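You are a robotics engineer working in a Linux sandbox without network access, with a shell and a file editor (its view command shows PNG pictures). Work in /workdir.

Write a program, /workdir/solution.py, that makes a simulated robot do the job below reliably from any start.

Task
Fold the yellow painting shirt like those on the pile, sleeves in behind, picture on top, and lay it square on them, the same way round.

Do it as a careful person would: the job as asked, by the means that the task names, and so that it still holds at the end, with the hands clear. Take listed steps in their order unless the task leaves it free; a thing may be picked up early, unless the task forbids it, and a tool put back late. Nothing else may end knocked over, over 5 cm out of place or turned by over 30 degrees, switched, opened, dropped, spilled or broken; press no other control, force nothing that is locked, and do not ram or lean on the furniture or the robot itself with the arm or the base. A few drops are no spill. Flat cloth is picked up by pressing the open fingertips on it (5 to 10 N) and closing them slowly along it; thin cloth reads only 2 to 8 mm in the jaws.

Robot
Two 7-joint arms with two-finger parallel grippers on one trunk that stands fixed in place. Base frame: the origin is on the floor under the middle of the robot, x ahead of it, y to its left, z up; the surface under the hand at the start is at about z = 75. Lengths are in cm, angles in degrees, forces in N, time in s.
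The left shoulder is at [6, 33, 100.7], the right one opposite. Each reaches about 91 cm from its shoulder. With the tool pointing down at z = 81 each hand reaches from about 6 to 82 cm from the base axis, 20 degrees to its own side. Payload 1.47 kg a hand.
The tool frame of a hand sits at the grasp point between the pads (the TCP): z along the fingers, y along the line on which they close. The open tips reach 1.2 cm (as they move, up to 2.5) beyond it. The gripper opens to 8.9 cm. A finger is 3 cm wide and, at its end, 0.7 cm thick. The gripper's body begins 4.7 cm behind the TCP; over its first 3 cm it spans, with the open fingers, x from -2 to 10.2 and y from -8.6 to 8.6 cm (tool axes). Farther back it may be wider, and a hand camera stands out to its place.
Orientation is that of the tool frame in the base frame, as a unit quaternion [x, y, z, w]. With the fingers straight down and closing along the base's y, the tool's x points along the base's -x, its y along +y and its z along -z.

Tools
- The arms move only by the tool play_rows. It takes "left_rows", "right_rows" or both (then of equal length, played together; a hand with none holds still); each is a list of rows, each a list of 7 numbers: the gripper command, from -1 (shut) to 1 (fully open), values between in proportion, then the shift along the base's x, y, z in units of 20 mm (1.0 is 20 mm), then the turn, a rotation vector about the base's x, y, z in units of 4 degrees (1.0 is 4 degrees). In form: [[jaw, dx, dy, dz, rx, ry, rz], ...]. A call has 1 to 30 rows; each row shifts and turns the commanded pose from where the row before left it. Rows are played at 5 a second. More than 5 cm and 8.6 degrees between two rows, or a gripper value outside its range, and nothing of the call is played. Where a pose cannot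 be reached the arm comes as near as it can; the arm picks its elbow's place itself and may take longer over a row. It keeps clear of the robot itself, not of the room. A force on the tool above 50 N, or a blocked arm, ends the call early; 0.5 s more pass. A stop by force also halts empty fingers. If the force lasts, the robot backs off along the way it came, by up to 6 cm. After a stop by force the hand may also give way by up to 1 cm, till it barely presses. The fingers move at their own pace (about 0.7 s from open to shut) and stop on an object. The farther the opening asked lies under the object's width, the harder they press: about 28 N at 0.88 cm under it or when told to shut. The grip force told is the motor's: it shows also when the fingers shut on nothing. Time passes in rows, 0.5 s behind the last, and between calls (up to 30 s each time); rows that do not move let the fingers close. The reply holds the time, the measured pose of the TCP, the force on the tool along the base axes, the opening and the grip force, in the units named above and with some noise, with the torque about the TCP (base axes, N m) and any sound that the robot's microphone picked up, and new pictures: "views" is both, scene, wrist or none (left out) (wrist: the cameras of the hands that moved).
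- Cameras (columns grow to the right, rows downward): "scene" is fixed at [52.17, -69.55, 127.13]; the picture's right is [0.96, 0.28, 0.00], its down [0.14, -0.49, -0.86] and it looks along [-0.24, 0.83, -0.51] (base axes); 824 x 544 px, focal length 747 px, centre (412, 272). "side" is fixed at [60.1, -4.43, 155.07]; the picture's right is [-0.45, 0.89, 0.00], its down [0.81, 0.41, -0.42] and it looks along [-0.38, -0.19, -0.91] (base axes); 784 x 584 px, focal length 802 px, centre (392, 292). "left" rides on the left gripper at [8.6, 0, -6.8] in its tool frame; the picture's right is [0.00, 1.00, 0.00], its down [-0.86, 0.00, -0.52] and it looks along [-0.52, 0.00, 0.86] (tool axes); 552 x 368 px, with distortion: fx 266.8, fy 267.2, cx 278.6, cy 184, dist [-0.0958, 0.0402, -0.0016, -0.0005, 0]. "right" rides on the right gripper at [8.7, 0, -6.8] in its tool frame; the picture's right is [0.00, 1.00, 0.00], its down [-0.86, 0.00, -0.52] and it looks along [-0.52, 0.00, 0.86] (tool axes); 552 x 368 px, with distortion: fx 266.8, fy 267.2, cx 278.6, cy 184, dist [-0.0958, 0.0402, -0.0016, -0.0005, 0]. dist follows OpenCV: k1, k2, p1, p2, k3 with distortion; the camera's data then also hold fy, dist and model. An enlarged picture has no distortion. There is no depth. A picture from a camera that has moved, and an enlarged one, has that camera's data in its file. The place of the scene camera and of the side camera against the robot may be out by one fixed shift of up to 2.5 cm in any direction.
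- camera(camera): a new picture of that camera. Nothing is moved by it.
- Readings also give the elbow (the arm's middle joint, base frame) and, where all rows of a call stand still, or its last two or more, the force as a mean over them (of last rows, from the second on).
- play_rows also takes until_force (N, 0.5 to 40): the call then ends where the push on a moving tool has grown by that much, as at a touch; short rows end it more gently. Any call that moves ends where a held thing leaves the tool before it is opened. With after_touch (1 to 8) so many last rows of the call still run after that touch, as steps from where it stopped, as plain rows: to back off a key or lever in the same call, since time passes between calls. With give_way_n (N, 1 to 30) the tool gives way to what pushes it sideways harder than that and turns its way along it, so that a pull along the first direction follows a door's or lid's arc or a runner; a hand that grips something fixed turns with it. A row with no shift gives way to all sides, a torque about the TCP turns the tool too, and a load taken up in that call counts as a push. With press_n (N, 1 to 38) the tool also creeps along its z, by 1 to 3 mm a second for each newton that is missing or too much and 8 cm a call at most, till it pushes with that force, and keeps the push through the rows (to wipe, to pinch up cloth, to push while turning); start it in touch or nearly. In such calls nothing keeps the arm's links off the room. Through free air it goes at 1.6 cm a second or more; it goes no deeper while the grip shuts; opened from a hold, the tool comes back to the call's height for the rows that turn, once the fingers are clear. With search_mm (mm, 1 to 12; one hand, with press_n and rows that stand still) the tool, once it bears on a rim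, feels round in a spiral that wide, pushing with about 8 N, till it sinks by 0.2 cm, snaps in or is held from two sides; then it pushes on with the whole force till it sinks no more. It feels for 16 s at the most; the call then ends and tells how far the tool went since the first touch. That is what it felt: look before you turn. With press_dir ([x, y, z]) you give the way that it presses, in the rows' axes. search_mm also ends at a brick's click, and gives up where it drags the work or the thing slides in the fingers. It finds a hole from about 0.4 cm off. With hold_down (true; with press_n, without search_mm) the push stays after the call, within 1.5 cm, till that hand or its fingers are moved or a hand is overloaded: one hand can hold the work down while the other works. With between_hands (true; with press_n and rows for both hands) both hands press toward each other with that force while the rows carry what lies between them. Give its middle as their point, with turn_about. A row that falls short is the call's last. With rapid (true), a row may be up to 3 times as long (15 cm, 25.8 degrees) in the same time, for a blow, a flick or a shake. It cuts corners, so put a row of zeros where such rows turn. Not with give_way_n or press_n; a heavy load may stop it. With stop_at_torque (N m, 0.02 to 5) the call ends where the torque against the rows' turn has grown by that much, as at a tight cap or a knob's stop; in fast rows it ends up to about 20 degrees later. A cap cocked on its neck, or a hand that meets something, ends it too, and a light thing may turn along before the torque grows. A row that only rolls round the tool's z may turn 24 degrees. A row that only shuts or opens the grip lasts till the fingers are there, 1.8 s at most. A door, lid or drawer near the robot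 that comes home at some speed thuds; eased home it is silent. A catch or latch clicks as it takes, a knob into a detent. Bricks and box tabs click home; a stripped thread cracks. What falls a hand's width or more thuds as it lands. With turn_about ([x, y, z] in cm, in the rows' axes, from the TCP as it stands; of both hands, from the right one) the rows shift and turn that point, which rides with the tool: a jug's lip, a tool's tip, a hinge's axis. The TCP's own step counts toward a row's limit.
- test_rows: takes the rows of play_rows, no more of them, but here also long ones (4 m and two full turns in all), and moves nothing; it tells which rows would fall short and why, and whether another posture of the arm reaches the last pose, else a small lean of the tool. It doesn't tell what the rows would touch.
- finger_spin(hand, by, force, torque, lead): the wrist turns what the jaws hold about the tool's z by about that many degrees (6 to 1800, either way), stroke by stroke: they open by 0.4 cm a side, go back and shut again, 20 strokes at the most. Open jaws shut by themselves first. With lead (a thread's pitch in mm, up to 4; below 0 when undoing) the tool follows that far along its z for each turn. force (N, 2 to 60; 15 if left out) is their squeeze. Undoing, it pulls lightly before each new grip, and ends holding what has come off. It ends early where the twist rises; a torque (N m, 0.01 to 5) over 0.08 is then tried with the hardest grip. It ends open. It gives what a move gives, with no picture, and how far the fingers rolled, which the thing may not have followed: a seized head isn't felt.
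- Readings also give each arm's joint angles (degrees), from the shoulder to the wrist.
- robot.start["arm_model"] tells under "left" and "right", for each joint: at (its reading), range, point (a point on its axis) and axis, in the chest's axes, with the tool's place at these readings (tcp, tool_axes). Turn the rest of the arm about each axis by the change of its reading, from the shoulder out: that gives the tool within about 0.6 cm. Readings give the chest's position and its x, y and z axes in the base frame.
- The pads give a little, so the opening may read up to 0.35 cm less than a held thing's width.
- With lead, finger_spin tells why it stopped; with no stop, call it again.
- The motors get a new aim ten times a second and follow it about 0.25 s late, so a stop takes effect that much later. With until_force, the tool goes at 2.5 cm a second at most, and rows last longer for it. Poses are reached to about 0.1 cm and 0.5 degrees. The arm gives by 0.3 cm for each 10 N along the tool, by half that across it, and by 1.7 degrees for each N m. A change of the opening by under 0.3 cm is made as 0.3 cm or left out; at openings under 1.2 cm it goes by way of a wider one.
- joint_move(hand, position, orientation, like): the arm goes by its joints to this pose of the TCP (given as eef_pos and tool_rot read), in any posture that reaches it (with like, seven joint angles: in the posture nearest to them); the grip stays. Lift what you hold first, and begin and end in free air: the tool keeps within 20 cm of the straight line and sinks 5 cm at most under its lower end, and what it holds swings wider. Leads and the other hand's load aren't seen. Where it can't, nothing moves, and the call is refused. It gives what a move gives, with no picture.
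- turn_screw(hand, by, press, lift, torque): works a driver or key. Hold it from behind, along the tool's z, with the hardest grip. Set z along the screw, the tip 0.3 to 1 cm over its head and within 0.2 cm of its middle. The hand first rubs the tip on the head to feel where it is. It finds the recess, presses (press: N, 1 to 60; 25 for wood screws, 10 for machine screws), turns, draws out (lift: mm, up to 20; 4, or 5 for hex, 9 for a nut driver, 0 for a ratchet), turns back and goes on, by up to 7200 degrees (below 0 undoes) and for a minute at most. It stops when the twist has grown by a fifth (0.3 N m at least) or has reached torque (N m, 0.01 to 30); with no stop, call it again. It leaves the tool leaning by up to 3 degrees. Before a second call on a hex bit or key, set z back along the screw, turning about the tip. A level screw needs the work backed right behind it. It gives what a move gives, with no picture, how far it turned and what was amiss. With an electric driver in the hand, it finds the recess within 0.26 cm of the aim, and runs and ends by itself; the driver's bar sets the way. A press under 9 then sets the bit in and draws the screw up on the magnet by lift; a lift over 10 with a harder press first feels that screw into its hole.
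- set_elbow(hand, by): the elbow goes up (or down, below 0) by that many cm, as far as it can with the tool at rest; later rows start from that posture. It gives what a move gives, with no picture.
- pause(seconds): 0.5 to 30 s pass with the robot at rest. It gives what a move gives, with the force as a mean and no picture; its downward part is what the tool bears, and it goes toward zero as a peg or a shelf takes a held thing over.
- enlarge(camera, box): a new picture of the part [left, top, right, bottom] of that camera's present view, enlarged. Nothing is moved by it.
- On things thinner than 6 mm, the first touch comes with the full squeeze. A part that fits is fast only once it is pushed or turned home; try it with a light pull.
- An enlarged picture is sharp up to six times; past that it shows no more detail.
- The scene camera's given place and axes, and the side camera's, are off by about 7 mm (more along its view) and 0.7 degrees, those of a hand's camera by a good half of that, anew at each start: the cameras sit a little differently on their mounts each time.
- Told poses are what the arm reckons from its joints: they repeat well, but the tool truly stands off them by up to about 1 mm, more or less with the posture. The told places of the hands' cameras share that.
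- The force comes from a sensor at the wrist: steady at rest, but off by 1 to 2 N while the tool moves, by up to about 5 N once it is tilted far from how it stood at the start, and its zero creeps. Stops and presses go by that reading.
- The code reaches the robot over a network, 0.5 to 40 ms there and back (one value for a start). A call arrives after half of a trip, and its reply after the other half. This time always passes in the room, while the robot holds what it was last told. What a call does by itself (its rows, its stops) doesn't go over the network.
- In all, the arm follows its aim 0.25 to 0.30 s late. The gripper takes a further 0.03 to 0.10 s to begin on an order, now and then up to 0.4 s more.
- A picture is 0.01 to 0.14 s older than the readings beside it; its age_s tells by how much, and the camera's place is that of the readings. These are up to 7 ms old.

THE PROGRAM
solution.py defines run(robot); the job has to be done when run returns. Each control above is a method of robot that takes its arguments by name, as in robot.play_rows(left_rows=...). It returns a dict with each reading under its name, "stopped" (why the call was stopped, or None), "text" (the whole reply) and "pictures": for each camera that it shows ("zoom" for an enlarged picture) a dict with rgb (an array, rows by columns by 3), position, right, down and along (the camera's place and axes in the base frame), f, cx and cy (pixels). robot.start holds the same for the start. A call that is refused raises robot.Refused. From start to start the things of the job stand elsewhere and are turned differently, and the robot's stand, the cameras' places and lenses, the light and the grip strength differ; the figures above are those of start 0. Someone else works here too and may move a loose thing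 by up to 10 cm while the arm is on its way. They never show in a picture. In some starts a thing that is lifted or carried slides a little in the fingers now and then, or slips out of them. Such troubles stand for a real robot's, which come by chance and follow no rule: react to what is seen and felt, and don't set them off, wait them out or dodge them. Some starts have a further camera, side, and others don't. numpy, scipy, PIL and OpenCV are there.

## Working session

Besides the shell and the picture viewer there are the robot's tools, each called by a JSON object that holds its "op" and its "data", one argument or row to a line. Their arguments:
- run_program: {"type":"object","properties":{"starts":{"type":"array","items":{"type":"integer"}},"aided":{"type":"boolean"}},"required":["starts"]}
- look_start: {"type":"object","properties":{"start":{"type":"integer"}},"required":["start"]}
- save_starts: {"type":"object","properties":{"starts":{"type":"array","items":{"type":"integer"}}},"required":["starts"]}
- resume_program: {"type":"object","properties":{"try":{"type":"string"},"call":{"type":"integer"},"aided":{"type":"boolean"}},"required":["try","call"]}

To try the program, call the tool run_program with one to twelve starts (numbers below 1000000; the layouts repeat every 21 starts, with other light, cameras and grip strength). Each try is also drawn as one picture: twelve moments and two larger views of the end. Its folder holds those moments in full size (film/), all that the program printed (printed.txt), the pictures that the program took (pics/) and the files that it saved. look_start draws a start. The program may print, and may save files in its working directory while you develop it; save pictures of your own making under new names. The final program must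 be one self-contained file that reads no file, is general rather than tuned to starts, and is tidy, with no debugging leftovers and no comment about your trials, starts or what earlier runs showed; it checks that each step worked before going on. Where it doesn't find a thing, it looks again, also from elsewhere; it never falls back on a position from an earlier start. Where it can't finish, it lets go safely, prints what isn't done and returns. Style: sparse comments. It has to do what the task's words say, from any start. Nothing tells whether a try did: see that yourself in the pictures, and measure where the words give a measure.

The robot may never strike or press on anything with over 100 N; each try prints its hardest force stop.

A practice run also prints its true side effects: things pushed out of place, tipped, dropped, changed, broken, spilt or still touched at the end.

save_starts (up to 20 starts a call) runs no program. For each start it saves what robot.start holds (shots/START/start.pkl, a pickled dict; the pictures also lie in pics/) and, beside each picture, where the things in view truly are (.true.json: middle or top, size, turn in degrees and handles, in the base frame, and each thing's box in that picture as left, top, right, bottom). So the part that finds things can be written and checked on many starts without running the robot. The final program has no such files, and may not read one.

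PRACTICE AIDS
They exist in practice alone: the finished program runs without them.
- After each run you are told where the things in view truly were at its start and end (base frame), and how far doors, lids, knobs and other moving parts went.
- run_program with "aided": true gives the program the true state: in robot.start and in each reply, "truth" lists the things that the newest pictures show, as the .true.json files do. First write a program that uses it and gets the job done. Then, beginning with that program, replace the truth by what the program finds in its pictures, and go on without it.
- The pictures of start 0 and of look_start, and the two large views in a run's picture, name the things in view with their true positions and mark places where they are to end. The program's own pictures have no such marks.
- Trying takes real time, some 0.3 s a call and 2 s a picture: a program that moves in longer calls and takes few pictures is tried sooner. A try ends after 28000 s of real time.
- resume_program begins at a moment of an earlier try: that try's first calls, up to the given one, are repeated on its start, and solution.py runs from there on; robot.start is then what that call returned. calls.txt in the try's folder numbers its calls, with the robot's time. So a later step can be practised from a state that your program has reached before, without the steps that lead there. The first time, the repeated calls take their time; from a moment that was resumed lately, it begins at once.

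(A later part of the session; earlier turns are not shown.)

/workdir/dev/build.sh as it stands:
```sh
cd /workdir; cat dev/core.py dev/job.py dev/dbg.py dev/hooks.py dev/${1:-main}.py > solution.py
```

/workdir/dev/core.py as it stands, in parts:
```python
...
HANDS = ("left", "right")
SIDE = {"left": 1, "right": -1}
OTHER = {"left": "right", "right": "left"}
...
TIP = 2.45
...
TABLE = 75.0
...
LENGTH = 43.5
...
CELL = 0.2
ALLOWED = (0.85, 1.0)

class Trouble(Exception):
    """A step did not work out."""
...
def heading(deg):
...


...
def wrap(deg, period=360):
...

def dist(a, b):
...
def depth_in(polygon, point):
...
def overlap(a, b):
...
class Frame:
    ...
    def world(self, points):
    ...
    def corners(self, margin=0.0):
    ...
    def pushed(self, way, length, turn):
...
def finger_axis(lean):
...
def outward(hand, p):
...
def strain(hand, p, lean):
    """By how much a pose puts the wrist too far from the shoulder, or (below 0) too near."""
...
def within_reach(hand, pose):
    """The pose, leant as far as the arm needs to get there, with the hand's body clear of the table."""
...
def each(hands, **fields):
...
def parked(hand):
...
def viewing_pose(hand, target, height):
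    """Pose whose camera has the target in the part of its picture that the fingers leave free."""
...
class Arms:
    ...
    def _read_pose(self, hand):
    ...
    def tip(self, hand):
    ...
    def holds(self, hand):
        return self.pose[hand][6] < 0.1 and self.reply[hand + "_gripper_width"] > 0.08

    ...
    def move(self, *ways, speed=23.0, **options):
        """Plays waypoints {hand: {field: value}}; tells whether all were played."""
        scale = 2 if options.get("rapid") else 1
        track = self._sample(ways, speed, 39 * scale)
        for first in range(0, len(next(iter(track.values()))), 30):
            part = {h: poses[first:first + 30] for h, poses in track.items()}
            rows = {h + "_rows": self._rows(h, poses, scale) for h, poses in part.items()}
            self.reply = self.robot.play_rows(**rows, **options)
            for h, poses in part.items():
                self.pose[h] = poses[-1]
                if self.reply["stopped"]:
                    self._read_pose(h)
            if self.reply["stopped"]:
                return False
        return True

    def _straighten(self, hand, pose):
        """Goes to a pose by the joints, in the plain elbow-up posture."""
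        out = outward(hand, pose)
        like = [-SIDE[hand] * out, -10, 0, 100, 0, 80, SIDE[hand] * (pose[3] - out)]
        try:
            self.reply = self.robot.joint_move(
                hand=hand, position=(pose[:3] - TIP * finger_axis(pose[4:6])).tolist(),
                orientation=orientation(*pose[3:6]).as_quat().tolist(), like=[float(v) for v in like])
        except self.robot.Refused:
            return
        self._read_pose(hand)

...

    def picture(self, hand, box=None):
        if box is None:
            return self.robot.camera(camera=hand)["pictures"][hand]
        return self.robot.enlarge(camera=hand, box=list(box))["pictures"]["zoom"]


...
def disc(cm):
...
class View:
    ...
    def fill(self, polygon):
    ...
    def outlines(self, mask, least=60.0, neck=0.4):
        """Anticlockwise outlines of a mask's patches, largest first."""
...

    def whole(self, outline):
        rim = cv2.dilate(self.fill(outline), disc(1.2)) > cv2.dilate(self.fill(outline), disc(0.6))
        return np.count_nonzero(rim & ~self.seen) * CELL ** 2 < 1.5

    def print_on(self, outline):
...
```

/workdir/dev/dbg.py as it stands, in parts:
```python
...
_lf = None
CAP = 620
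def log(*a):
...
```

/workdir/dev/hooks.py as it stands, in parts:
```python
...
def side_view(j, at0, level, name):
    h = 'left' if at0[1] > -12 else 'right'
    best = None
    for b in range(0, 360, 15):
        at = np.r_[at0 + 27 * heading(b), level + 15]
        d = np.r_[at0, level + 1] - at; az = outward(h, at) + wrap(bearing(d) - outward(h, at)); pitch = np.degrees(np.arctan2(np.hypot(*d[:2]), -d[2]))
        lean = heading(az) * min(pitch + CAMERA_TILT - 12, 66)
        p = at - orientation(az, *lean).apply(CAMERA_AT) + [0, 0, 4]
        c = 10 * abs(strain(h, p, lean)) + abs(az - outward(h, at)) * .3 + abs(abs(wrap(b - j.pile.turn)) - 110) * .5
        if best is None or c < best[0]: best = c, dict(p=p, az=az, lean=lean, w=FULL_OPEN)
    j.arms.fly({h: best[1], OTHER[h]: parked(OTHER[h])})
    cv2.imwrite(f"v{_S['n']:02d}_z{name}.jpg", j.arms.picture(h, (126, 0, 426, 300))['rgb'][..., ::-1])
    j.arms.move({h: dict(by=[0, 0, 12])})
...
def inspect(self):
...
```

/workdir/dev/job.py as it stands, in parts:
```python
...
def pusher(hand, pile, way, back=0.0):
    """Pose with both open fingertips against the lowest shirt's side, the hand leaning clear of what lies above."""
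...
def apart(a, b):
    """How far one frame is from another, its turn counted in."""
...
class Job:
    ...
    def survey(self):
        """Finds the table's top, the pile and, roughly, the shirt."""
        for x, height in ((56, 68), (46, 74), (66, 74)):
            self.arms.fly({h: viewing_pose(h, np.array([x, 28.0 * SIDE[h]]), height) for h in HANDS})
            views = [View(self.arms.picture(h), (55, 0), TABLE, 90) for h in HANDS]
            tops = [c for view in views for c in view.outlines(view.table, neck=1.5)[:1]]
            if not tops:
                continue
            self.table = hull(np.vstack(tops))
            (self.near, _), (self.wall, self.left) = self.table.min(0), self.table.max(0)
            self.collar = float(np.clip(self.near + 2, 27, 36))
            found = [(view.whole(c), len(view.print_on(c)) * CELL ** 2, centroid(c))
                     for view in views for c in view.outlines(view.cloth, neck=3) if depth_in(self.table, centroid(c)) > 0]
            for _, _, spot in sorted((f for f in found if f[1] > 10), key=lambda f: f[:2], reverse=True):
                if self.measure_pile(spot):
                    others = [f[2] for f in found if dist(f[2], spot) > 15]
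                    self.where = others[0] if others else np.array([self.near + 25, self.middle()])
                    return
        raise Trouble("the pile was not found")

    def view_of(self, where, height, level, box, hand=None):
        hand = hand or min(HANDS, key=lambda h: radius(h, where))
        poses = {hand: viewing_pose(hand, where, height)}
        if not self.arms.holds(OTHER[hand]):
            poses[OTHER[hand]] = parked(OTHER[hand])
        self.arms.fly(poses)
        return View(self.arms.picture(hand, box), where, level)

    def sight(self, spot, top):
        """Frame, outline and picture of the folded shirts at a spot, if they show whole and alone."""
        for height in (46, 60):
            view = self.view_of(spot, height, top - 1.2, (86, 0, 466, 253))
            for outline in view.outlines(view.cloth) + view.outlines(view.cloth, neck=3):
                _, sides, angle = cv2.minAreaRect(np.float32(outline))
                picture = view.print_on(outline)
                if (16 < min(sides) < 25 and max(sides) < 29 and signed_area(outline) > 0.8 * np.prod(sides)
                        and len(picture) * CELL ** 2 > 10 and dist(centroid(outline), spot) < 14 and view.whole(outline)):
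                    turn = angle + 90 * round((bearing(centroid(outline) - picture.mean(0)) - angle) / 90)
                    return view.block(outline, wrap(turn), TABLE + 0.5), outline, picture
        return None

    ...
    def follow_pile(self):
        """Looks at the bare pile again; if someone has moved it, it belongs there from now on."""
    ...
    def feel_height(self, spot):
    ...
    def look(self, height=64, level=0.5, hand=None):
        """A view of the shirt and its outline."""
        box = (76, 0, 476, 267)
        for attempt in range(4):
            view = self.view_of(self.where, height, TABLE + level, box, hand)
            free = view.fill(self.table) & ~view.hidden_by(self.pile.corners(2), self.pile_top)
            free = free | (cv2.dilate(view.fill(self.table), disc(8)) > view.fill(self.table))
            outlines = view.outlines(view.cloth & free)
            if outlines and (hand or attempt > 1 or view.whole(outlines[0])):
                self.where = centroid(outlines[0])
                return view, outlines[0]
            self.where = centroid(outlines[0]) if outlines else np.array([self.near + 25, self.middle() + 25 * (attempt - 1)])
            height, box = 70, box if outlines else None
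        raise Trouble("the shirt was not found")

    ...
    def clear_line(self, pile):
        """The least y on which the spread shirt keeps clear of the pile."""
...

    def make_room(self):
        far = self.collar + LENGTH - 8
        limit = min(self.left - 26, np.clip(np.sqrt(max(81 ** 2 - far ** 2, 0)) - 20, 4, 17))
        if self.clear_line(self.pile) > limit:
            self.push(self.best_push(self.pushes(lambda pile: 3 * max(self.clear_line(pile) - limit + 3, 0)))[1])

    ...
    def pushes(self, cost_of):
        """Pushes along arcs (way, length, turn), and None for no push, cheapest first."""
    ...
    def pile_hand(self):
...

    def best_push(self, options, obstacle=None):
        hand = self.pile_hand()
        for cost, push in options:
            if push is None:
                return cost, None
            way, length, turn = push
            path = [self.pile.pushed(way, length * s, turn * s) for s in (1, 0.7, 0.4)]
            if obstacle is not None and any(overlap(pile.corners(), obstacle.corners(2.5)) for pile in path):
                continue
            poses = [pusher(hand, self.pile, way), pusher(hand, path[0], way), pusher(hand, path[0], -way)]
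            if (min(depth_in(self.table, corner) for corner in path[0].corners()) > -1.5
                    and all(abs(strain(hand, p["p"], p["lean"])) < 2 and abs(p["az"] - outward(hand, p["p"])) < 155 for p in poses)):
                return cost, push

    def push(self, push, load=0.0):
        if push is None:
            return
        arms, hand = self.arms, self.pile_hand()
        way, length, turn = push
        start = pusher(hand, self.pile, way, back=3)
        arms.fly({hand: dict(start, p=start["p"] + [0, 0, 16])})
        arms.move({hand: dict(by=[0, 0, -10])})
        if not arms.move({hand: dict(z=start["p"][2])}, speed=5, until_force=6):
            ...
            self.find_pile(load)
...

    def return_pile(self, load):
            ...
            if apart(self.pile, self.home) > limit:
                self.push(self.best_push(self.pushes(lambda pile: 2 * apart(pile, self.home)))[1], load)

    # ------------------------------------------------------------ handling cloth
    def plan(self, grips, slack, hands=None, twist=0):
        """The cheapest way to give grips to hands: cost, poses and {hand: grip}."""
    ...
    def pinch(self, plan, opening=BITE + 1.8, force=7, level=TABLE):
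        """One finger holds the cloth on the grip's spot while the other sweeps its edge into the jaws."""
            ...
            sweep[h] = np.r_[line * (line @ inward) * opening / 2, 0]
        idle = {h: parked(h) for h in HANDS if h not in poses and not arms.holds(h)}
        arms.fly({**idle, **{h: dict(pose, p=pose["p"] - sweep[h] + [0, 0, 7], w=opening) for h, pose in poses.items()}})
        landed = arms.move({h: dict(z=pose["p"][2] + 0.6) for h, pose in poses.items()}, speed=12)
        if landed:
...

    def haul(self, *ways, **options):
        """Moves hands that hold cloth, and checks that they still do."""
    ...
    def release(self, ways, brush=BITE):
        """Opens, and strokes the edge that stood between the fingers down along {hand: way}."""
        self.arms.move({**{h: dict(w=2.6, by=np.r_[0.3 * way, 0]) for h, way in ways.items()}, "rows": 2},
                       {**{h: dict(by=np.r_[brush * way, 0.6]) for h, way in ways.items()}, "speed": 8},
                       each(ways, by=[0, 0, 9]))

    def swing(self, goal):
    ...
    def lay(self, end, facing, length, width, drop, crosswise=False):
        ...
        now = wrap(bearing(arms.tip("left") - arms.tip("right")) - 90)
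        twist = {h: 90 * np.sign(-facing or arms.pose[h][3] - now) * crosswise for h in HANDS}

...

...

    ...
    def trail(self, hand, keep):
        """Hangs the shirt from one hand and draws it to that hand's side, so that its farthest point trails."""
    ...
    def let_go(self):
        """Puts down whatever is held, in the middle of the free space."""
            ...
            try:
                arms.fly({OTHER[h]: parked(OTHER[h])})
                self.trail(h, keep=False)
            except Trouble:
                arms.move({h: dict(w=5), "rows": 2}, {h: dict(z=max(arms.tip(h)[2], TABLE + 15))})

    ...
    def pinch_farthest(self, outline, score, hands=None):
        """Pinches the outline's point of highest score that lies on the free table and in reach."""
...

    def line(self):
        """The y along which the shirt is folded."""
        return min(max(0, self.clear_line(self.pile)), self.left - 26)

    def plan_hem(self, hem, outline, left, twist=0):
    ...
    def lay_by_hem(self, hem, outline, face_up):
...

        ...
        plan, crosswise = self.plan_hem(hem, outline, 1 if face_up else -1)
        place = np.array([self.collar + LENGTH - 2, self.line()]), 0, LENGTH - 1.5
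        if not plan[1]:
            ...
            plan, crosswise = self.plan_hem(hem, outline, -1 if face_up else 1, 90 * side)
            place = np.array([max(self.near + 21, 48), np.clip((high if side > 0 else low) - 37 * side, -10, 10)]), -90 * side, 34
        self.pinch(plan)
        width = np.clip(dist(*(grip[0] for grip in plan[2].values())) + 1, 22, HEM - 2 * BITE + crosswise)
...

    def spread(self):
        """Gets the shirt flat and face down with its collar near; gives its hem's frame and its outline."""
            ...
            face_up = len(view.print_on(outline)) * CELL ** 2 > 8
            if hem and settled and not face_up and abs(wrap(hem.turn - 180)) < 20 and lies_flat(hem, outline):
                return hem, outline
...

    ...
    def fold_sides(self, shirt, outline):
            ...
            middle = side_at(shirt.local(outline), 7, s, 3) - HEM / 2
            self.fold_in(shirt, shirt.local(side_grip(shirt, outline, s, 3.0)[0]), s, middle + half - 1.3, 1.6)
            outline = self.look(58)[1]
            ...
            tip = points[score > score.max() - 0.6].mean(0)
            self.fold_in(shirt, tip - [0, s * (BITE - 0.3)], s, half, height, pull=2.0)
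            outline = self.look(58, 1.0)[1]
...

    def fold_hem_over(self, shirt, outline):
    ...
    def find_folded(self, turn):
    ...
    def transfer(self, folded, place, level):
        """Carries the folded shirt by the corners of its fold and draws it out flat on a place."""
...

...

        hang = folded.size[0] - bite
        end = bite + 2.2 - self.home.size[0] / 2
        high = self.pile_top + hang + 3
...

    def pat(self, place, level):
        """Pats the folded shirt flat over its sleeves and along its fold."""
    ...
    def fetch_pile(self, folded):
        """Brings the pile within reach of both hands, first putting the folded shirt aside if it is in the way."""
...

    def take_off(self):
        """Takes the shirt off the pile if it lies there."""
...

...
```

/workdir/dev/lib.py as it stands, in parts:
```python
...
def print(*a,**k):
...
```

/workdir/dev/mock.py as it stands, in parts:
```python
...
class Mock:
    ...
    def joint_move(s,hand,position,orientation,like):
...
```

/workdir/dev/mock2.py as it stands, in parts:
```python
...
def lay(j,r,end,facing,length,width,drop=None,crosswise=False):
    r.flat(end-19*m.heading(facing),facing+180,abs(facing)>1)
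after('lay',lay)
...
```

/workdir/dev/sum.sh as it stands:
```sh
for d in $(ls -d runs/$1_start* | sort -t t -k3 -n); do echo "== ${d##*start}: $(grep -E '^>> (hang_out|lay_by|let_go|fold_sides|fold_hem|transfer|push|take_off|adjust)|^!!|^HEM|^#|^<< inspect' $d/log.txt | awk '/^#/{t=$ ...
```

```bash
cd /workdir; python3 - <<'P'
import re
def sub(s,a,b,n=1):
    assert s.count(a)>=1,(a,)
    if n==1: assert s.count(a)==1,(a,s.count(a))
    return s.replace(a,b)
c=open('dev/core.py').read()
c=sub(c,'ALLOWED = (0.85, 1.0)','ALLOWED = (0.8, 0.85, 0.9, 1.0)')
c=sub(c,'''self.pose[hand][6] < 0.1 and self.reply[hand + "_gripper_width"] > 0.08''','''self.pose[hand][6] < 0.1 and 0.08 < self.reply[hand + "_gripper_width"] < 2''')
c=sub(c,'''            for h, poses in part.items():
                self.pose[h] = poses[-1]
                if self.reply["stopped"]:
                    self._read_pose(h)
            if self.reply["stopped"]:
                return False
        return True
''','''            self.pose.update({h: poses[-1] for h, poses in part.items()})
            if self.reply["stopped"] or self._lag(part) > 5:
                for h in part:
                    self._read_pose(h)
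                return False
        return True

    def _lag(self, hands):
        return max(dist(self.tip(h), self.pose[h][:3]) for h in hands)

    def _twist(self, hand):
        """How far the arm's posture has wound away from the plain elbow-up one."""
        joints = self.reply[hand + "_joint angles"]
        return max(abs(joints[0]) - 45, abs(joints[2]), abs(joints[4]) - 10)
''')
a=c.index('    def _straighten'); b=c.index('    def picture')
c=c[:a]+'''    def _by_joints(self, hand, p, az, lean, **_):
        """Goes to a pose, or above it if it is low, in the plain posture."""
        pose = within_reach(hand, np.r_[p[:2], max(p[2], TABLE + 16), az, lean])
        out = outward(hand, pose)
        like = [-SIDE[hand] * out, -10, 0, 100, 0, 80, SIDE[hand] * (az - out)]
        try:
            self.reply = self.robot.joint_move(
                hand=hand, position=(pose[:3] - TIP * finger_axis(pose[4:6])).tolist(),
                orientation=orientation(*pose[3:6]).as_quat().tolist(), like=[float(v) for v in like])
        except self.robot.Refused:
            return
        self._read_pose(hand)

    def park(self, hand):
        pose = parked(hand)
        there = dist(self.tip(hand), pose["p"]) < 2 or self.move({hand: pose}, speed=35, rapid=True)
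        if not there or self._twist(hand) > 45:
            self._by_joints(hand, **pose)

    def fly(self, poses):
        """Brings empty hands to poses through free air, with any other empty hand out of the way."""
        for h in HANDS:
            if not self.holds(h) and (h not in poses or self._twist(h) > 60):
                self.park(h)
        for again in range(3):
            arrived = self.move(poses, speed=35, rapid=True) and self._lag(poses) < 1.5
            if arrived and (again or max(map(self._twist, poses)) < 80):
                return
            self.move(each(poses, by=[0, 0, 5]))
            for h in poses:
                self.park(h)
            for h in poses:
                self._by_joints(h, **poses[h])
        raise Trouble("an arm does not get to its place")

'''+c[b:]
c=sub(c,'''    def whole(self, outline):
        rim = cv2.dilate(self.fill(outline), disc(1.2)) > cv2.dilate(self.fill(outline), disc(0.6))
        return np.count_nonzero(rim & ~self.seen) * CELL ** 2 < 1.5
''','''    def whole(self, outline, table):
        rim = cv2.dilate(self.fill(outline), disc(1.2)) > cv2.dilate(self.fill(outline), disc(0.6))
        return np.count_nonzero(rim & ~self.seen & cv2.erode(self.fill(table), disc(1.0))) * CELL ** 2 < 1.5
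''')
open('dev/core.py','w').write(c)

j=open('dev/job.py').read()
j=sub(j,'np.clip(self.near + 2, 27, 36)','np.clip(self.near - 1.5, 27, 36)')
j=sub(j,'view.whole(c)','view.whole(c, self.table)')
j=sub(j,'view.whole(outline))','view.whole(outline, self.table))')
j=sub(j,'view.whole(outlines[0])','view.whole(outlines[0], self.table)')
j=sub(j,'''        poses = {hand: viewing_pose(hand, where, height)}
        if not self.arms.holds(OTHER[hand]):
            poses[OTHER[hand]] = parked(OTHER[hand])
        self.arms.fly(poses)
''','''        self.arms.fly({hand: viewing_pose(hand, where, height)})
''')
j=sub(j,'''        idle = {h: parked(h) for h in HANDS if h not in poses and not arms.holds(h)}
        arms.fly({**idle, **{h: dict(pose, p=pose["p"] - sweep[h] + [0, 0, 7], w=opening) for h, pose in poses.items()}})
''','''        arms.fly({h: dict(pose, p=pose["p"] - sweep[h] + [0, 0, 7], w=opening) for h, pose in poses.items()})
''')
a=j.index('    def best_push'); b=j.index('    def push(')
j=j[:a]+'''    def best_push(self, options, obstacle=None, homeward=False):
        """The first push that the hand can make and, unless it is homeward, undo."""
        hand = self.pile_hand()
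        for cost, push in options:
            if push is None:
                return cost, None
            way, length, turn = push
            path = [self.pile.pushed(way, length * s, turn * s) for s in (1, 0.7, 0.4)]
            if obstacle is not None and any(overlap(pile.corners(), obstacle.corners(2.5)) for pile in path):
                continue
            poses = [pusher(hand, self.pile, way), pusher(hand, path[0], way), pusher(hand, path[0], -way)][:3 - homeward]
            give, wind = (4, 165) if homeward else (1.5, 150)
            if (min(depth_in(self.table, corner) for corner in path[0].corners()) > -1.5 - 3 * homeward
                    and all(abs(strain(hand, p["p"], p["lean"])) < give and abs(p["az"] - outward(hand, p["p"])) < wind for p in poses)):
                return cost, push

'''+j[b:]
j=sub(j,'''                self.push(self.best_push(self.pushes(lambda pile: 2 * apart(pile, self.home)))[1], load)
''','''                self.push(self.best_push(self.pushes(lambda pile: 2 * apart(pile, self.home)), homeward=True)[1], load)
        if dist(self.pile.origin, self.home.origin) > 4.5:
            raise Trouble("the pile is not back in its place")
''')
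j=sub(j,'''        self.arms.move({**{h: dict(w=2.6, by=np.r_[0.3 * way, 0]) for h, way in ways.items()}, "rows": 2},
                       {**{h: dict(by=np.r_[brush * way, 0.6]) for h, way in ways.items()}, "speed": 8},
                       each(ways, by=[0, 0, 9]))
''','''        rise = each(ways, by=[0, 0, 9], w=2.6)
        if not self.arms.move({**{h: dict(w=2.6, by=np.r_[0.3 * way, 0]) for h, way in ways.items()}, "rows": 2},
                              {**{h: dict(by=np.r_[brush * way, 0.6]) for h, way in ways.items()}, "speed": 8}, rise):
            self.arms.move({**each(ways, w=2.6), "rows": 2}, rise)
''')
j=sub(j,'np.sign(-facing or arms.pose[h][3] - now)','np.sign(-facing if abs(facing) > 45 else arms.pose[h][3] - now)')
j=sub(j,'''                arms.fly({OTHER[h]: parked(OTHER[h])})
                self.trail(h, keep=False)
''','''                arms.park(OTHER[h])
                self.trail(h, keep=False)
''')
j=sub(j,'''    def line(self):
        """The y along which the shirt is folded."""
        return min(max(0, self.clear_line(self.pile)), self.left - 26)
''','''    def berth(self):
        """Where the hem is laid for folding, and the bearing to there from the collar."""
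        y = min(max(0, self.clear_line(self.pile)), self.left - 26)
        hem_y = max(0, min(y, self.pile.corners()[:, 1].max() + 20))
        facing = float(np.clip(np.degrees((hem_y - y) / 33), -10, 10))
        return np.array([self.collar + 10, y]) + (LENGTH - 12) * heading(facing), facing
''')
j=sub(j,'place = np.array([self.collar + LENGTH - 2, self.line()]), 0, LENGTH - 1.5','place = *self.berth(), LENGTH - 1.5')
j=sub(j,'''            place = np.array([max(self.near + 21, 48), np.clip((high if side > 0 else low) - 37 * side, -10, 10)]), -90 * side, 34
''','''            y = max(min(-8, high - 33), low + 4) if side > 0 else min(max(8, low + 33), high - 4)
            place = np.array([max(self.near + 21, 48), y]), -90 * side, 31
''')
j=sub(j,'abs(wrap(hem.turn - 180)) < 20','abs(wrap(hem.turn - 180)) < 22')
j=sub(j,'middle + half - 1.3, 1.6)','middle + half - 0.7, 1.6)')
j=sub(j,'s, half, height, pull=2.0)','s, half - 0.55, height, pull=2.0)')
j=sub(j,'end = bite + 2.2 - self.home.size[0] / 2','end = bite - 0.2 - self.home.size[0] / 2')
a=j.index('    def take_off')
j=j[:a]+'''    def heap(self, hand):
        """Puts the held shirt down at the end of the table that is away from the pile."""
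        self.where = np.array([max(self.near + 17, 44), min(self.left - 14, 22 + 8 * SIDE[hand])])
        az = np.clip(self.arms.pose[hand][3], -75, 75)
        self.haul({hand: dict(by=[0, 0, 12])}, {hand: dict(z=TABLE + 52, az=az, lean=(0, 0))}, {hand: dict(xy=self.where)})
        self.haul({hand: dict(z=TABLE + 5)})
        self.release({hand: np.array([0, 1])})

    def clear_pile(self):
        """Takes the shirt off the pile and well away from it."""
        for _ in range(4):
            spot = self.pile.world([-3, 0])
            level = self.feel_height(spot)
            try:
                if level > self.pile_top + 0.3:
                    hand, = self.pinch(self.plan([(spot, self.pile.v)], 60), opening=6, level=level)
                else:
                    outline = self.look()[1]
                    if max(depth_in(self.pile.corners(), point) for point in outline) < -7:
                        break
                    hand = self.pinch_farthest(outline, lambda points: points[:, 1])
                self.heap(hand)
            except Trouble:
                self.let_go()
        self.follow_pile()

    def fold_and_stack(self):
        self.make_room()
        turn = self.fold_hem_over(*self.fold_sides(*self.spread()))
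        folded = self.fetch_pile(self.find_folded(turn))
        self.transfer(folded, self.pile, self.pile_top)
        self.pat(self.pile, self.pile_top)
        return self.inspect()

    def work(self):
        """Folds anew until the shirt lies well on the pile; gives what is amiss in the end, if anything."""
        flaw = None
        for allowed in ALLOWED:
            try:
                if flaw:
                    self.clear_pile()
                if self.fold_and_stack() < allowed:
                    return None
                flaw = "the shirt does not lie neat and square on the pile"
            except Trouble as trouble:
                flaw = str(trouble)
                self.let_go()
        return flaw

    def run(self):
        flaws = []
        try:
            self.survey()
            flaws.append(self.work())
            self.return_pile(2.5)
        except Trouble as trouble:
            flaws.append(str(trouble))
        for hand in HANDS:
            self.arms.park(hand)
        for flaw in filter(None, flaws):
            print("Not done:", flaw)
'''
open('dev/job.py','w').write(j)
h=open('dev/hooks.py').read()
h=h.replace('take_off','clear_pile heap').replace("j.arms.fly({h: best[1], OTHER[h]: parked(OTHER[h])})","j.arms.fly({h: best[1]})")
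open('dev/hooks.py','w').write(h)
P
sed -i 's/take_off|adjust/clear_pile|heap/' dev/sum.sh; sed -i 's/^CAP = 620/CAP = 700/' dev/dbg.py
sh dev/build.sh; python3 dev/mock2.py $(seq 0 20) 2>&1 | grep -E "=====|!!|EXC|Error|Not done|>> push|<< inspect|Traceback|_by_joints" | cut -c1-150 | head -150
```

```text
===== 0
!! TROUBLE spread the shirt could not be spread flat
Traceback (most recent call last):
RuntimeError: time cap
EXC RuntimeError('time cap')
===== 1
>> push call 90 (None)
!!! left short by 0.6 -> [ 21.8 -39.7  92.9] [100.  58. -49.  53.  43.  68. 172.]
#99 _by_joints t=169.6(+3.0,0r) R=3 |l [ 38.   45.  111.4] F[0 0 0] w=2.6 J[-21,-26,0,117,0,88,-1] |r [ 27.2 -53.5  93. ] F[0 0 0] w=2.6 J[-38,-33,-5,
<< inspect 0.32 F([ 37.5 -41.9],22,[23.7 19.8]) [([37.6, -41.8, 78.1], 21.0), ([38.4, -40.9, 76.0], 18.0)]
===== 2
!! TROUBLE spread the shirt could not be spread flat
Traceback (most recent call last):
RuntimeError: time cap
EXC RuntimeError('time cap')
===== 3
>> push call 11 ((-90,14,-24))
>> push call 104 ((90,17,40))
<< inspect 0.30 F([65.8 -4.1],50,[23.8 19.8]) [([69.0, -5.6, 78.1], 34.0), ([69.5, -5.1, 76.0], 31.0)]
>> push call 128 ((-90,3,-8),2.50)
===== 4
!! TROUBLE spread the shirt could not be spread flat
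Traceback (most recent call last):
RuntimeError: time cap
EXC RuntimeError('time cap')
===== 5
>> push call 98 ((90,12,0))
<< inspect 0.38 F([ 38.9 -40.8],14,[23.8 19.9]) [([41.9, -52.3, 78.1], 13.0), ([42.9, -51.0, 76.0], 11.0)]
>> push call 121 ((-90,12,0),2.50)
===== 6
>> push call 100 ((90,21,32))
<< inspect 0.25 F([ 56.5 -28. ],22,[23.9 19.8]) [([59.0, -48.6, 78.1], -10.0), ([59.9, -48.9, 76.0], -13.0)]
>> push call 124 ((-90,21,-32),2.50)
===== 7
!! TROUBLE spread the shirt could not be spread flat
Traceback (most recent call last):
RuntimeError: time cap
EXC RuntimeError('time cap')
===== 8
>> push call 91 ((90,21,16))
<< inspect 0.31 F([ 47.6 -33.4],11,[23.9 19.7]) [([48.8, -54.3, 78.1], -6.0), ([49.8, -54.6, 76.0], -9.0)]
>> push call 115 ((-90,21,-16),2.50)
===== 9
!! TROUBLE spread the shirt could not be spread flat
Traceback (most recent call last):
RuntimeError: time cap
EXC RuntimeError('time cap')
===== 10
>> push call 11 ((-90,13,12))
!! TROUBLE spread the shirt could not be spread flat
Traceback (most recent call last):
RuntimeError: time cap
EXC RuntimeError('time cap')
===== 11
>> push call 91 ((90,10,24))
<< inspect 0.31 F([ 63.2 -12.8],8,[23.9 19.7]) [([62.6, -22.8, 78.1], -16.0), ([63.5, -22.7, 76.0], -18.0)]
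>> push call 115 ((-90,10,-24),2.50)
===== 12
!! TROUBLE spread the shirt could not be spread flat
Traceback (most recent call last):
RuntimeError: time cap
EXC RuntimeError('time cap')
===== 13
>> push call 99 ((90,14,0))
<< inspect 0.35 F([ 55.1 -31.3],30,[23.6 19.9]) [([62.3, -43.4, 78.1], 30.0), ([62.9, -42.9, 76.0], 28.0)]
>> push call 122 ((-90,14,0),2.50)
===== 14
!! TROUBLE spread the shirt could not be spread flat
Traceback (most recent call last):
RuntimeError: time cap
EXC RuntimeError('time cap')
===== 15
>> push call 91 ((90,10,0))
<< inspect 0.33 F([ 51.6 -32.2],21,[23.8 19.9]) [([55.1, -41.5, 78.1], 20.0), ([56.0, -40.6, 76.0], 17.0)]
>> push call 115 ((-90,10,0),2.50)
===== 16
!! TROUBLE spread the shirt could not be spread flat
Traceback (most recent call last):
RuntimeError: time cap
EXC RuntimeError('time cap')
===== 17
>> push call 90 ((90,11,0))
<< inspect 0.32 F([ 46.6 -32.5],7,[23.9 19.9]) [([48.2, -43.4, 78.1], 8.0), ([49.4, -42.4, 76.0], 5.0)]
>> push call 113 ((-90,11,0),2.50)
===== 18
!! TROUBLE spread the shirt could not be spread flat
Traceback (most recent call last):
RuntimeError: time cap
EXC RuntimeError('time cap')
===== 19
!! TROUBLE spread the shirt could not be spread flat
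Traceback (most recent call last):
RuntimeError: time cap
EXC RuntimeError('time cap')
===== 20
>> push call 11 ((-90,6,0))
!! TROUBLE spread the shirt could not be spread flat
Traceback (most recent call last):
RuntimeError: time cap
EXC RuntimeError('time cap')
```

```bash
cd /workdir; sed -i 's/abs(facing)>1)/abs(facing)>45)/' dev/mock2.py; python3 dev/mock2.py 0 2 4 7 9 10 12 14 16 18 19 20 2>&1 | grep -E "=====|!!|EXC|Error|Not done|>> push|>> lay .*|<< inspect|Traceback|_by_joints" | grep -v ",0,35," | cut -c1-130 | uniq | head -150
```

```text
===== 0
>> lay call 41 ([48  8],90,31,25.6,42.0)
>> lay call 50 ([68.1 -0.2],8.7,42.0,26.6,42.0)
>> lay call 59 ([68.1 -0.2],8.7,42.0,25.6,42.0)
>> push call 107 ((90,16,16))
<< inspect 0.34 F([ 35.1 -42.3],11,[24.  19.8]) [([36.0, -58.2, 78.1], -5.0), ([37.0, -58.3, 76.0], -8.0)]
>> push call 130 ((-90,16,-16),2.50)
===== 2
>> lay call 41 ([73.5 -4.5],10.0,42.0,26.6,42.0)
>> lay call 50 ([73.5 -4.5],10.0,42.0,25.6,42.0)
>> push call 96 ((90,19,8))
<< inspect 0.33 F([ 49.4 -33.3],16,[23.8 19.8]) [([53.4, -51.9, 78.1], 8.0), ([54.5, -50.9, 76.0], 5.0)]
>> push call 119 ((-90,19,-8),2.50)
===== 4
>> lay call 41 ([51.  8.],90,31,26.6,42.0)
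>> lay call 50 ([69.5 -1.5],10.0,42.0,26.6,42.0)
>> lay call 59 ([69.5 -1.5],10.0,42.0,25.6,42.0)
>> push call 107 ((90,20,4))
<< inspect 0.33 F([ 43.7 -36.7],11,[24.  19.7]) [([46.8, -56.5, 78.1], 7.0), ([48.0, -55.6, 76.0], 4.0)]
>> push call 130 ((-90,20,-4),2.50)
===== 7
>> lay call 43 ([51. -8.],-90,31,25.6,42.0)
>> lay call 52 ([69.9  0.1],-4.9,42.0,26.6,42.0)
>> lay call 61 ([69.9  0.1],-4.9,42.0,25.6,42.0)
>> push call 110 (None)
<< inspect 0.33 F([ 45.  -34.8],7,[24.  19.9]) [([45.2, -34.8, 78.1], 7.0), ([46.4, -33.9, 76.0], 5.0)]
===== 9
>> lay call 43 ([48 -8],-90,31,25.6,42.0)
>> lay call 52 ([68.5  0.1],-2.03,42.0,26.6,42.0)
>> lay call 61 ([68.5  0.1],-2.03,42.0,25.6,42.0)
>> push call 110 ((90,9,4))
<< inspect 0.29 F([ 46.1 -29.1],-8,[24.  19.8]) [([44.8, -38.0, 78.1], -12.0), ([45.8, -38.1, 76.0], -15.0)]
>> push call 134 ((-90,9,-4),2.50)
===== 10
>> push call 11 ((-90,13,12))
>> lay call 48 ([75.5  8.2],-10.0,42.0,25.6,42.0)
>> push call 95 (None)
<< inspect 0.33 F([ 49.1 -25.5],-13,[23.7 19.9]) [([53.3, -13.2, 78.1], -24.0), ([54.2, -12.8, 76.0], -27.0)]
>> push call 110 ((90,13,-12),2.50)
===== 12
>> lay call 41 ([75.5 -9.5],10.0,42.0,26.6,42.0)
>> lay call 50 ([75.5 -9.5],10.0,42.0,25.6,42.0)
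>> push call 94 ((90,26,20))
<< inspect 0.33 F([ 51.1 -39.7],31,[23.9 19.9]) [([60.4, -63.8, 78.1], 11.0), ([61.4, -62.6, 76.0], 8.0)]
>> push call 117 ((-90,26,-20),2.50)
===== 14
>> lay call 41 ([77.3  2.2],-6.0,42.0,26.6,42.0)
>> lay call 50 ([77.3  2.2],-6.0,42.0,25.6,42.0)
>> push call 99 ((90,10,0))
<< inspect 0.32 F([ 59.9 -21.4],17,[23.9 19.9]) [([63.0, -31.0, 78.1], 17.0), ([63.9, -29.9, 76.0], 15.0)]
>> push call 123 ((-90,10,0),2.50)
===== 16
>> lay call 41 ([74.5 -9.5],10.0,42.0,26.6,42.0)
>> lay call 50 ([74.5 -9.5],10.0,42.0,25.6,42.0)
>> push call 96 ((90,32,60))
<< inspect 0.27 F([ 64.9 -32.8],33,[23.7 19.7]) [([67.0, -63.4, 78.1], -26.0), ([67.9, -63.0, 76.0], -29.0)]
>> push call 119 ((-90,32,-60),2.50)
===== 18
>> lay call 41 ([70.5 -0.5],10.0,42.0,25.6,42.0)
>> push call 89 ((90,14,12))
<< inspect 0.32 F([ 49.4 -31.4],10,[24.  19.7]) [([50.5, -45.3, 78.1], -2.0), ([51.5, -45.2, 76.0], -5.0)]
>> push call 112 ((-90,14,-12),2.50)
===== 19
>> lay call 41 ([48  8],90,31,26.6,42.0)
>> lay call 50 ([68.5 -0. ],1.74,42.0,26.6,42.0)
>> lay call 59 ([68.5 -0. ],1.74,42.0,25.6,42.0)
>> push call 107 (None)
<< inspect 0.33 F([ 37.9 -40. ],4,[23.8 19.8]) [([37.9, -39.9, 78.1], 4.0), ([39.1, -39.2, 76.0], 2.0)]
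===== 20
>> push call 11 ((-90,6,0))
>> lay call 49 ([68.3  7.5],-6.7,42.0,25.6,42.0)
>> push call 98 (None)
<< inspect 0.31 F([ 49.4 -27.4],32,[23.8 19.9]) [([46.5, -22.1, 78.1], 31.0), ([47.0, -21.6, 76.0], 29.0)]
>> push call 113 ((90,6,0),2.50)
```

```bash
cd /workdir; python3 - <<'P'
def sub(s,a,b):
    assert s.count(a)==1,(a,s.count(a)); return s.replace(a,b)
j=open('dev/job.py').read()
j=sub(j,'''        hem_y = max(0, min(y, self.pile.corners()[:, 1].max() + 20))
''','''        hem_y = np.clip(y, -self.hem_room(76), max(self.hem_room(76), self.pile.corners()[:, 1].max() + 20))
''')
j=sub(j,'''    def make_room(self):
        far = self.collar + LENGTH - 8
        limit = min(self.left - 26, np.clip(np.sqrt(max(81 ** 2 - far ** 2, 0)) - 20, 4, 17))
''','''    def hem_room(self, reach):
        """How far from the robot's middle the hem may lie for both hands to get at it with that reach."""
        return np.sqrt(reach ** 2 - (self.collar + LENGTH - 9) ** 2) - 27

    def make_room(self):
        limit = min(self.left - 26, self.hem_room(82), 17)
''')
open('dev/job.py','w').write(j)
P
sh dev/build.sh;  python3 dev/mock2.py 2 3 10 11 12 13 14 16 2>&1 | grep -E "=====|!!|EXC|Error|Not done|>> push|>> lay .*|Traceback|_by_joints" | grep -v ",0,35," | cut -c1-130 | uniq | head -150
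```

```text
===== 2
>> lay call 41 ([74.  -8.9],1.95,42.0,26.6,42.0)
>> lay call 50 ([74.  -8.9],1.95,42.0,25.6,42.0)
>> push call 98 ((90,17,16))
>> push call 121 ((-90,17,-16),2.50)
===== 3
>> push call 11 ((-90,14,-24))
>> lay call 48 ([74.  13.3],0.00,42.0,26.6,42.0)
>> lay call 57 ([74.  13.3],0.00,42.0,25.6,42.0)
>> push call 104 ((90,17,40))
>> push call 128 ((-90,3,-8),2.50)
===== 10
>> push call 11 ((-90,13,12))
>> lay call 48 ([75.5  8.2],-10.0,42.0,25.6,42.0)
>> push call 95 (None)
>> push call 110 ((90,13,-12),2.50)
===== 11
>> lay call 42 ([68.5 10.1],0.00,42.0,25.6,42.0)
>> push call 91 ((90,10,24))
>> push call 115 ((-90,10,-24),2.50)
===== 12
>> lay call 41 ([75.5 -9.5],10.0,42.0,26.6,42.0)
>> lay call 50 ([75.5 -9.5],10.0,42.0,25.6,42.0)
>> push call 94 ((90,26,20))
>> push call 117 ((-90,26,-20),2.50)
===== 13
>> lay call 41 ([75.  0.],0.00,42.0,26.6,42.0)
>> lay call 50 ([75.  0.],0.00,42.0,25.6,42.0)
>> push call 99 ((90,14,0))
>> push call 122 ((-90,14,0),2.50)
===== 14
>> lay call 41 ([77.3  2.2],-6.0,42.0,26.6,42.0)
>> lay call 50 ([77.3  2.2],-6.0,42.0,25.6,42.0)
>> push call 99 ((90,10,0))
>> push call 123 ((-90,10,0),2.50)
===== 16
>> lay call 41 ([74.5 -9.5],10.0,42.0,26.6,42.0)
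>> lay call 50 ([74.5 -9.5],10.0,42.0,25.6,42.0)
>> push call 96 ((90,32,60))
>> push call 119 ((-90,32,-60),2.50)
```

{"op": "run_program", "data": {
  "starts": [26,28,30,32,34,36,38,39,40,42,44,58],
  "aided": true
}}

```text
start 26: the program ran to its end; ended at 280 s after 142 calls; force stops 0; side effects: none; picture: runs/049_start26/film.png
truly, at the start (base frame, cm): yellow painting shirt middle [57.0, -15.6, 77.6], its own corners (two of the hem, then the upper outer ends) [[58.7, -16.5, 75.1], [55.8, -10.4, 75.1], [54.0, -6.6, 75.5], [62.9, -23.6, 75.1]], the middle of its top edge [58.0, -4.2, 75.1], 24% lying open; folded painting shirt middle [41.9, -52.3, 78.1], turned -77.0 degrees; folded painting shirt middle [42.9, -51.0, 76.0], turned -79.0 degrees
truly, at the end (base frame, cm): yellow painting shirt middle [39.4, -51.2, 80.5], its own corners (two of the hem, then the upper outer ends) [[48.7, -48.1, 79.7], [48.7, -51.7, 79.6], [44.9, -51.6, 80.8], [39.8, -48.7, 80.0]], the middle of its top edge [50.3, -48.1, 79.3], 25% lying open; folded painting shirt middle [41.8, -51.4, 78.1], turned -79.0 degrees; folded painting shirt middle [42.8, -50.7, 76.0], turned -80.0 degrees

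start 28: the program ran to its end; ended at 297 s after 145 calls; force stops 0; side effects: none; picture: runs/049_start28/film.png
truly, at the start (base frame, cm): yellow painting shirt middle [51.5, 2.8, 77.6], its own corners (two of the hem, then the upper outer ends) [[53.2, 2.1, 75.1], [50.0, 7.9, 75.1], [47.9, 11.6, 75.5], [57.9, -4.8, 75.1]], the middle of its top edge [51.8, 14.3, 75.1], 24% lying open; folded painting shirt middle [45.2, -34.8, 78.1], turned -83.0 degrees; folded painting shirt middle [46.4, -33.9, 76.0], turned -85.0 degrees
truly, at the end (base frame, cm): yellow painting shirt middle [43.9, -34.5, 80.4], its own corners (two of the hem, then the upper outer ends) [[52.2, -28.5, 81.8], [54.7, -36.4, 79.8], [46.6, -41.8, 80.1], [47.9, -34.6, 80.1]], the middle of its top edge [54.8, -32.1, 80.3], 27% lying open; folded painting shirt middle [45.2, -34.8, 78.1], turned -83.0 degrees; folded painting shirt middle [46.3, -33.9, 76.0], turned -85.0 degrees

start 30: the program ran to its end; ended at 701 s after 341 calls; force stops 0; side effects: smock pile was pushed out of place; picture: runs/049_start30/film.png
truly, at the start (base frame, cm): yellow painting shirt middle [48.9, 2.9, 77.6], its own corners (two of the hem, then the upper outer ends) [[50.8, 3.0, 75.1], [45.3, 6.8, 75.1], [41.9, 9.2, 75.5], [58.0, -1.1, 75.1]], the middle of its top edge [44.2, 13.3, 75.1], 24% lying open; folded painting shirt middle [44.8, -38.0, 78.1], turned -102.0 degrees; folded painting shirt middle [45.8, -38.1, 76.0], turned -105.0 degrees
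truly, at the end (base frame, cm): yellow painting shirt middle [44.8, 17.5, 78.3], its own corners (two of the hem, then the upper outer ends) [[38.4, 16.7, 75.1], [43.6, 12.0, 75.7], [50.8, 19.3, 78.6], [45.7, 19.5, 75.1]], the middle of its top edge [51.0, 15.0, 76.5], 17% lying open
EXC RuntimeError('time cap')

start 32: the program ran to its end; ended at 439 s after 206 calls; force stops 0; side effects: none; picture: runs/049_start32/film.png
truly, at the start (base frame, cm): yellow painting shirt middle [59.0, 11.9, 77.6], its own corners (two of the hem, then the upper outer ends) [[60.9, 12.0, 75.1], [55.5, 16.0, 75.1], [52.2, 18.5, 75.5], [67.9, 7.6, 75.1]], the middle of its top edge [54.6, 22.5, 75.1], 24% lying open; folded painting shirt middle [62.6, -22.8, 78.1], turned -106.0 degrees; folded painting shirt middle [63.5, -22.7, 76.0], turned -108.0 degrees
truly, at the end (base frame, cm): yellow painting shirt middle [61.7, -21.4, 80.5], its own corners (two of the hem, then the upper outer ends) [[72.2, -19.9, 80.5], [69.8, -25.8, 79.6], [62.3, -27.9, 80.3], [66.3, -21.0, 81.8]], the middle of its top edge [72.3, -25.3, 80.0], 28% lying open

start 34: the program ran to its end; ended at 702 s after 328 calls; force stops 0; side effects: smock pile was pushed out of place; smock pile is still touched; picture: runs/049_start34/film.png
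truly, at the start (base frame, cm): yellow painting shirt middle [55.2, -16.3, 77.6], its own corners (two of the hem, then the upper outer ends) [[56.9, -17.2, 75.1], [54.3, -11.0, 75.1], [52.6, -7.1, 75.5], [60.8, -24.4, 75.1]], the middle of its top edge [56.7, -4.9, 75.1], 24% lying open; folded painting shirt middle [62.3, -43.4, 78.1], turned -60.0 degrees; folded painting shirt middle [62.9, -42.9, 76.0], turned -62.0 degrees
truly, at the end (base frame, cm): yellow painting shirt middle [47.2, 17.0, 78.0], its own corners (two of the hem, then the upper outer ends) [[51.0, 20.2, 75.2], [52.7, 20.5, 77.1], [49.4, 20.8, 81.6], [49.4, 19.5, 75.1]], the middle of its top edge [52.2, 22.7, 77.5], 18% lying open; folded painting shirt middle [54.7, -31.8, 78.1], turned -59.0 degrees; folded painting shirt middle [55.3, -31.6, 76.0], turned -59.0 degrees
EXC RuntimeError('time cap')

start 36: the program ran to its end; ended at 323 s after 159 calls; force stops 0; side effects: none; picture: runs/049_start36/film.png
truly, at the start (base frame, cm): yellow painting shirt middle [55.9, -3.0, 77.6], its own corners (two of the hem, then the upper outer ends) [[57.8, -2.9, 75.1], [52.3, 0.9, 75.1], [48.9, 3.3, 75.5], [65.0, -7.1, 75.1]], the middle of its top edge [51.2, 7.5, 75.1], 24% lying open; folded painting shirt middle [55.1, -41.5, 78.1], turned -70.0 degrees; folded painting shirt middle [56.0, -40.6, 76.0], turned -73.0 degrees
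truly, at the end (base frame, cm): yellow painting shirt middle [53.6, -42.0, 80.7], its own corners (two of the hem, then the upper outer ends) [[61.0, -33.7, 79.6], [60.8, -40.4, 79.5], [60.9, -41.9, 81.2], [56.7, -35.7, 80.9]], the middle of its top edge [63.8, -38.2, 79.3], 28% lying open; folded painting shirt middle [55.2, -41.1, 78.1], turned -71.0 degrees; folded painting shirt middle [56.1, -40.6, 76.0], turned -72.0 degrees

start 38: the program ran to its end; ended at 332 s after 160 calls; force stops 0; side effects: none; picture: runs/049_start38/film.png
truly, at the start (base frame, cm): yellow painting shirt middle [54.3, -10.6, 77.6], its own corners (two of the hem, then the upper outer ends) [[56.0, -11.2, 75.1], [52.5, -5.5, 75.1], [50.3, -1.9, 75.5], [61.0, -17.8, 75.1]], the middle of its top edge [54.0, 0.9, 75.1], 24% lying open; folded painting shirt middle [48.2, -43.4, 78.1], turned -82.0 degrees; folded painting shirt middle [49.4, -42.4, 76.0], turned -85.0 degrees
truly, at the end (base frame, cm): yellow painting shirt middle [47.4, -43.0, 80.5], its own corners (two of the hem, then the upper outer ends) [[57.3, -39.2, 79.5], [59.0, -49.4, 79.5], [49.0, -39.6, 81.5], [48.4, -35.9, 80.2]], the middle of its top edge [58.5, -42.0, 79.3], 27% lying open; folded painting shirt middle [48.1, -43.1, 78.1], turned -85.0 degrees; folded painting shirt middle [49.2, -42.6, 76.0], turned -86.0 degrees

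start 39: the program ran to its end; ended at 703 s after 333 calls; force stops 0; side effects: smock is still touched; picture: runs/049_start39/film.png
truly, at the start (base frame, cm): yellow painting shirt middle [59.8, -12.2, 77.6], its own corners (two of the hem, then the upper outer ends) [[61.7, -12.5, 75.1], [57.2, -7.6, 75.1], [54.3, -4.5, 75.5], [67.8, -18.0, 75.1]], the middle of its top edge [57.4, -1.0, 75.1], 24% lying open; folded painting shirt middle [50.5, -45.3, 78.1], turned -92.0 degrees; folded painting shirt middle [51.5, -45.2, 76.0], turned -95.0 degrees
truly, at the end (base frame, cm): yellow painting shirt middle [48.3, -4.2, 75.4], its own corners (two of the hem, then the upper outer ends) [[69.7, 10.4, 76.3], [69.3, -18.5, 76.1], [36.2, -27.6, 75.6], [39.7, 15.6, 75.1]], the middle of its top edge [29.0, -3.1, 75.2], 91% lying open; folded painting shirt middle [52.1, -44.0, 76.0], turned -89.0 degrees; folded painting shirt middle [50.8, -44.2, 78.1], turned -89.0 degrees
EXC RuntimeError('time cap')

start 40: the program ran to its end; ended at 700 s after 336 calls; force stops 0; side effects: none; picture: runs/049_start40/film.png
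truly, at the start (base frame, cm): yellow painting shirt middle [49.5, -11.5, 77.6], its own corners (two of the hem, then the upper outer ends) [[51.2, -12.2, 75.1], [48.0, -6.4, 75.1], [46.0, -2.7, 75.5], [55.8, -19.1, 75.1]], the middle of its top edge [49.9, 0.0, 75.1], 24% lying open; folded painting shirt middle [37.9, -39.9, 78.1], turned -86.0 degrees; folded painting shirt middle [39.1, -39.2, 76.0], turned -88.0 degrees
truly, at the end (base frame, cm): yellow painting shirt middle [43.0, 16.5, 78.0], its own corners (two of the hem, then the upper outer ends) [[39.7, 18.8, 75.2], [41.8, 13.4, 75.1], [49.0, 14.1, 76.0], [48.7, 19.1, 75.1]], the middle of its top edge [51.3, 15.3, 75.6], 21% lying open; folded painting shirt middle [37.9, -39.2, 78.1], turned -87.0 degrees; folded painting shirt middle [39.0, -38.7, 76.0], turned -90.0 degrees
EXC RuntimeError('time cap')

start 42: the program ran to its end; ended at 701 s after 322 calls; force stops 0; side effects: smock pile was pushed out of place; picture: runs/049_start42/film.png
truly, at the start (base frame, cm): yellow painting shirt middle [46.1, -20.8, 77.6], its own corners (two of the hem, then the upper outer ends) [[47.7, -21.8, 75.1], [45.5, -15.5, 75.1], [44.0, -11.5, 75.5], [51.2, -29.3, 75.1]], the middle of its top edge [48.2, -9.5, 75.1], 24% lying open
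truly, at the end (base frame, cm): yellow painting shirt middle [55.3, -4.3, 75.9], its own corners (two of the hem, then the upper outer ends) [[38.9, 13.2, 75.2], [36.8, -18.5, 75.4], [65.4, -25.0, 76.7], [65.4, 16.7, 75.9]], the middle of its top edge [51.6, -4.2, 76.4], 62% lying open; folded painting shirt middle [34.7, -41.5, 78.1], turned -76.0 degrees; folded painting shirt middle [35.7, -40.6, 76.0], turned -77.0 degrees
EXC RuntimeError('time cap')

start 44: the program ran to its end; ended at 344 s after 164 calls; force stops 0; side effects: none; picture: runs/049_start44/film.png
truly, at the start (base frame, cm): yellow painting shirt middle [65.3, -19.6, 77.6], its own corners (two of the hem, then the upper outer ends) [[66.7, -20.9, 75.1], [65.4, -14.3, 75.1], [64.6, -10.2, 75.5], [69.0, -28.8, 75.1]], the middle of its top edge [69.1, -8.8, 75.1], 24% lying open; folded painting shirt middle [53.4, -51.9, 78.1], turned -82.0 degrees; folded painting shirt middle [54.5, -50.9, 76.0], turned -85.0 degrees
truly, at the end (base frame, cm): yellow painting shirt middle [52.0, -51.8, 80.4], its own corners (two of the hem, then the upper outer ends) [[61.0, -47.9, 79.7], [62.4, -56.2, 79.5], [56.3, -50.8, 81.8], [54.0, -49.6, 80.1]], the middle of its top edge [62.7, -50.5, 79.3], 28% lying open; folded painting shirt middle [53.2, -52.1, 78.1], turned -85.0 degrees; folded painting shirt middle [54.3, -51.7, 76.0], turned -86.0 degrees

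start 58: the program ran to its end; ended at 347 s after 164 calls; force stops 0; side effects: none; picture: runs/049_start58/film.png
truly, at the start (base frame, cm): yellow painting shirt middle [67.2, -29.5, 77.6], its own corners (two of the hem, then the upper outer ends) [[69.0, -30.0, 75.1], [65.0, -24.6, 75.1], [62.5, -21.2, 75.5], [74.5, -36.1, 75.1]], the middle of its top edge [66.0, -18.1, 75.1], 24% lying open; folded painting shirt middle [67.0, -63.3, 78.1], turned -116.0 degrees; folded painting shirt middle [67.9, -62.9, 76.0], turned -119.0 degrees
truly, at the end (base frame, cm): yellow painting shirt middle [68.0, -64.1, 80.5], its own corners (two of the hem, then the upper outer ends) [[78.2, -62.1, 79.7], [76.5, -72.1, 79.5], [73.8, -66.1, 80.5], [72.6, -58.9, 80.3]], the middle of its top edge [78.0, -67.5, 79.3], 28% lying open
```

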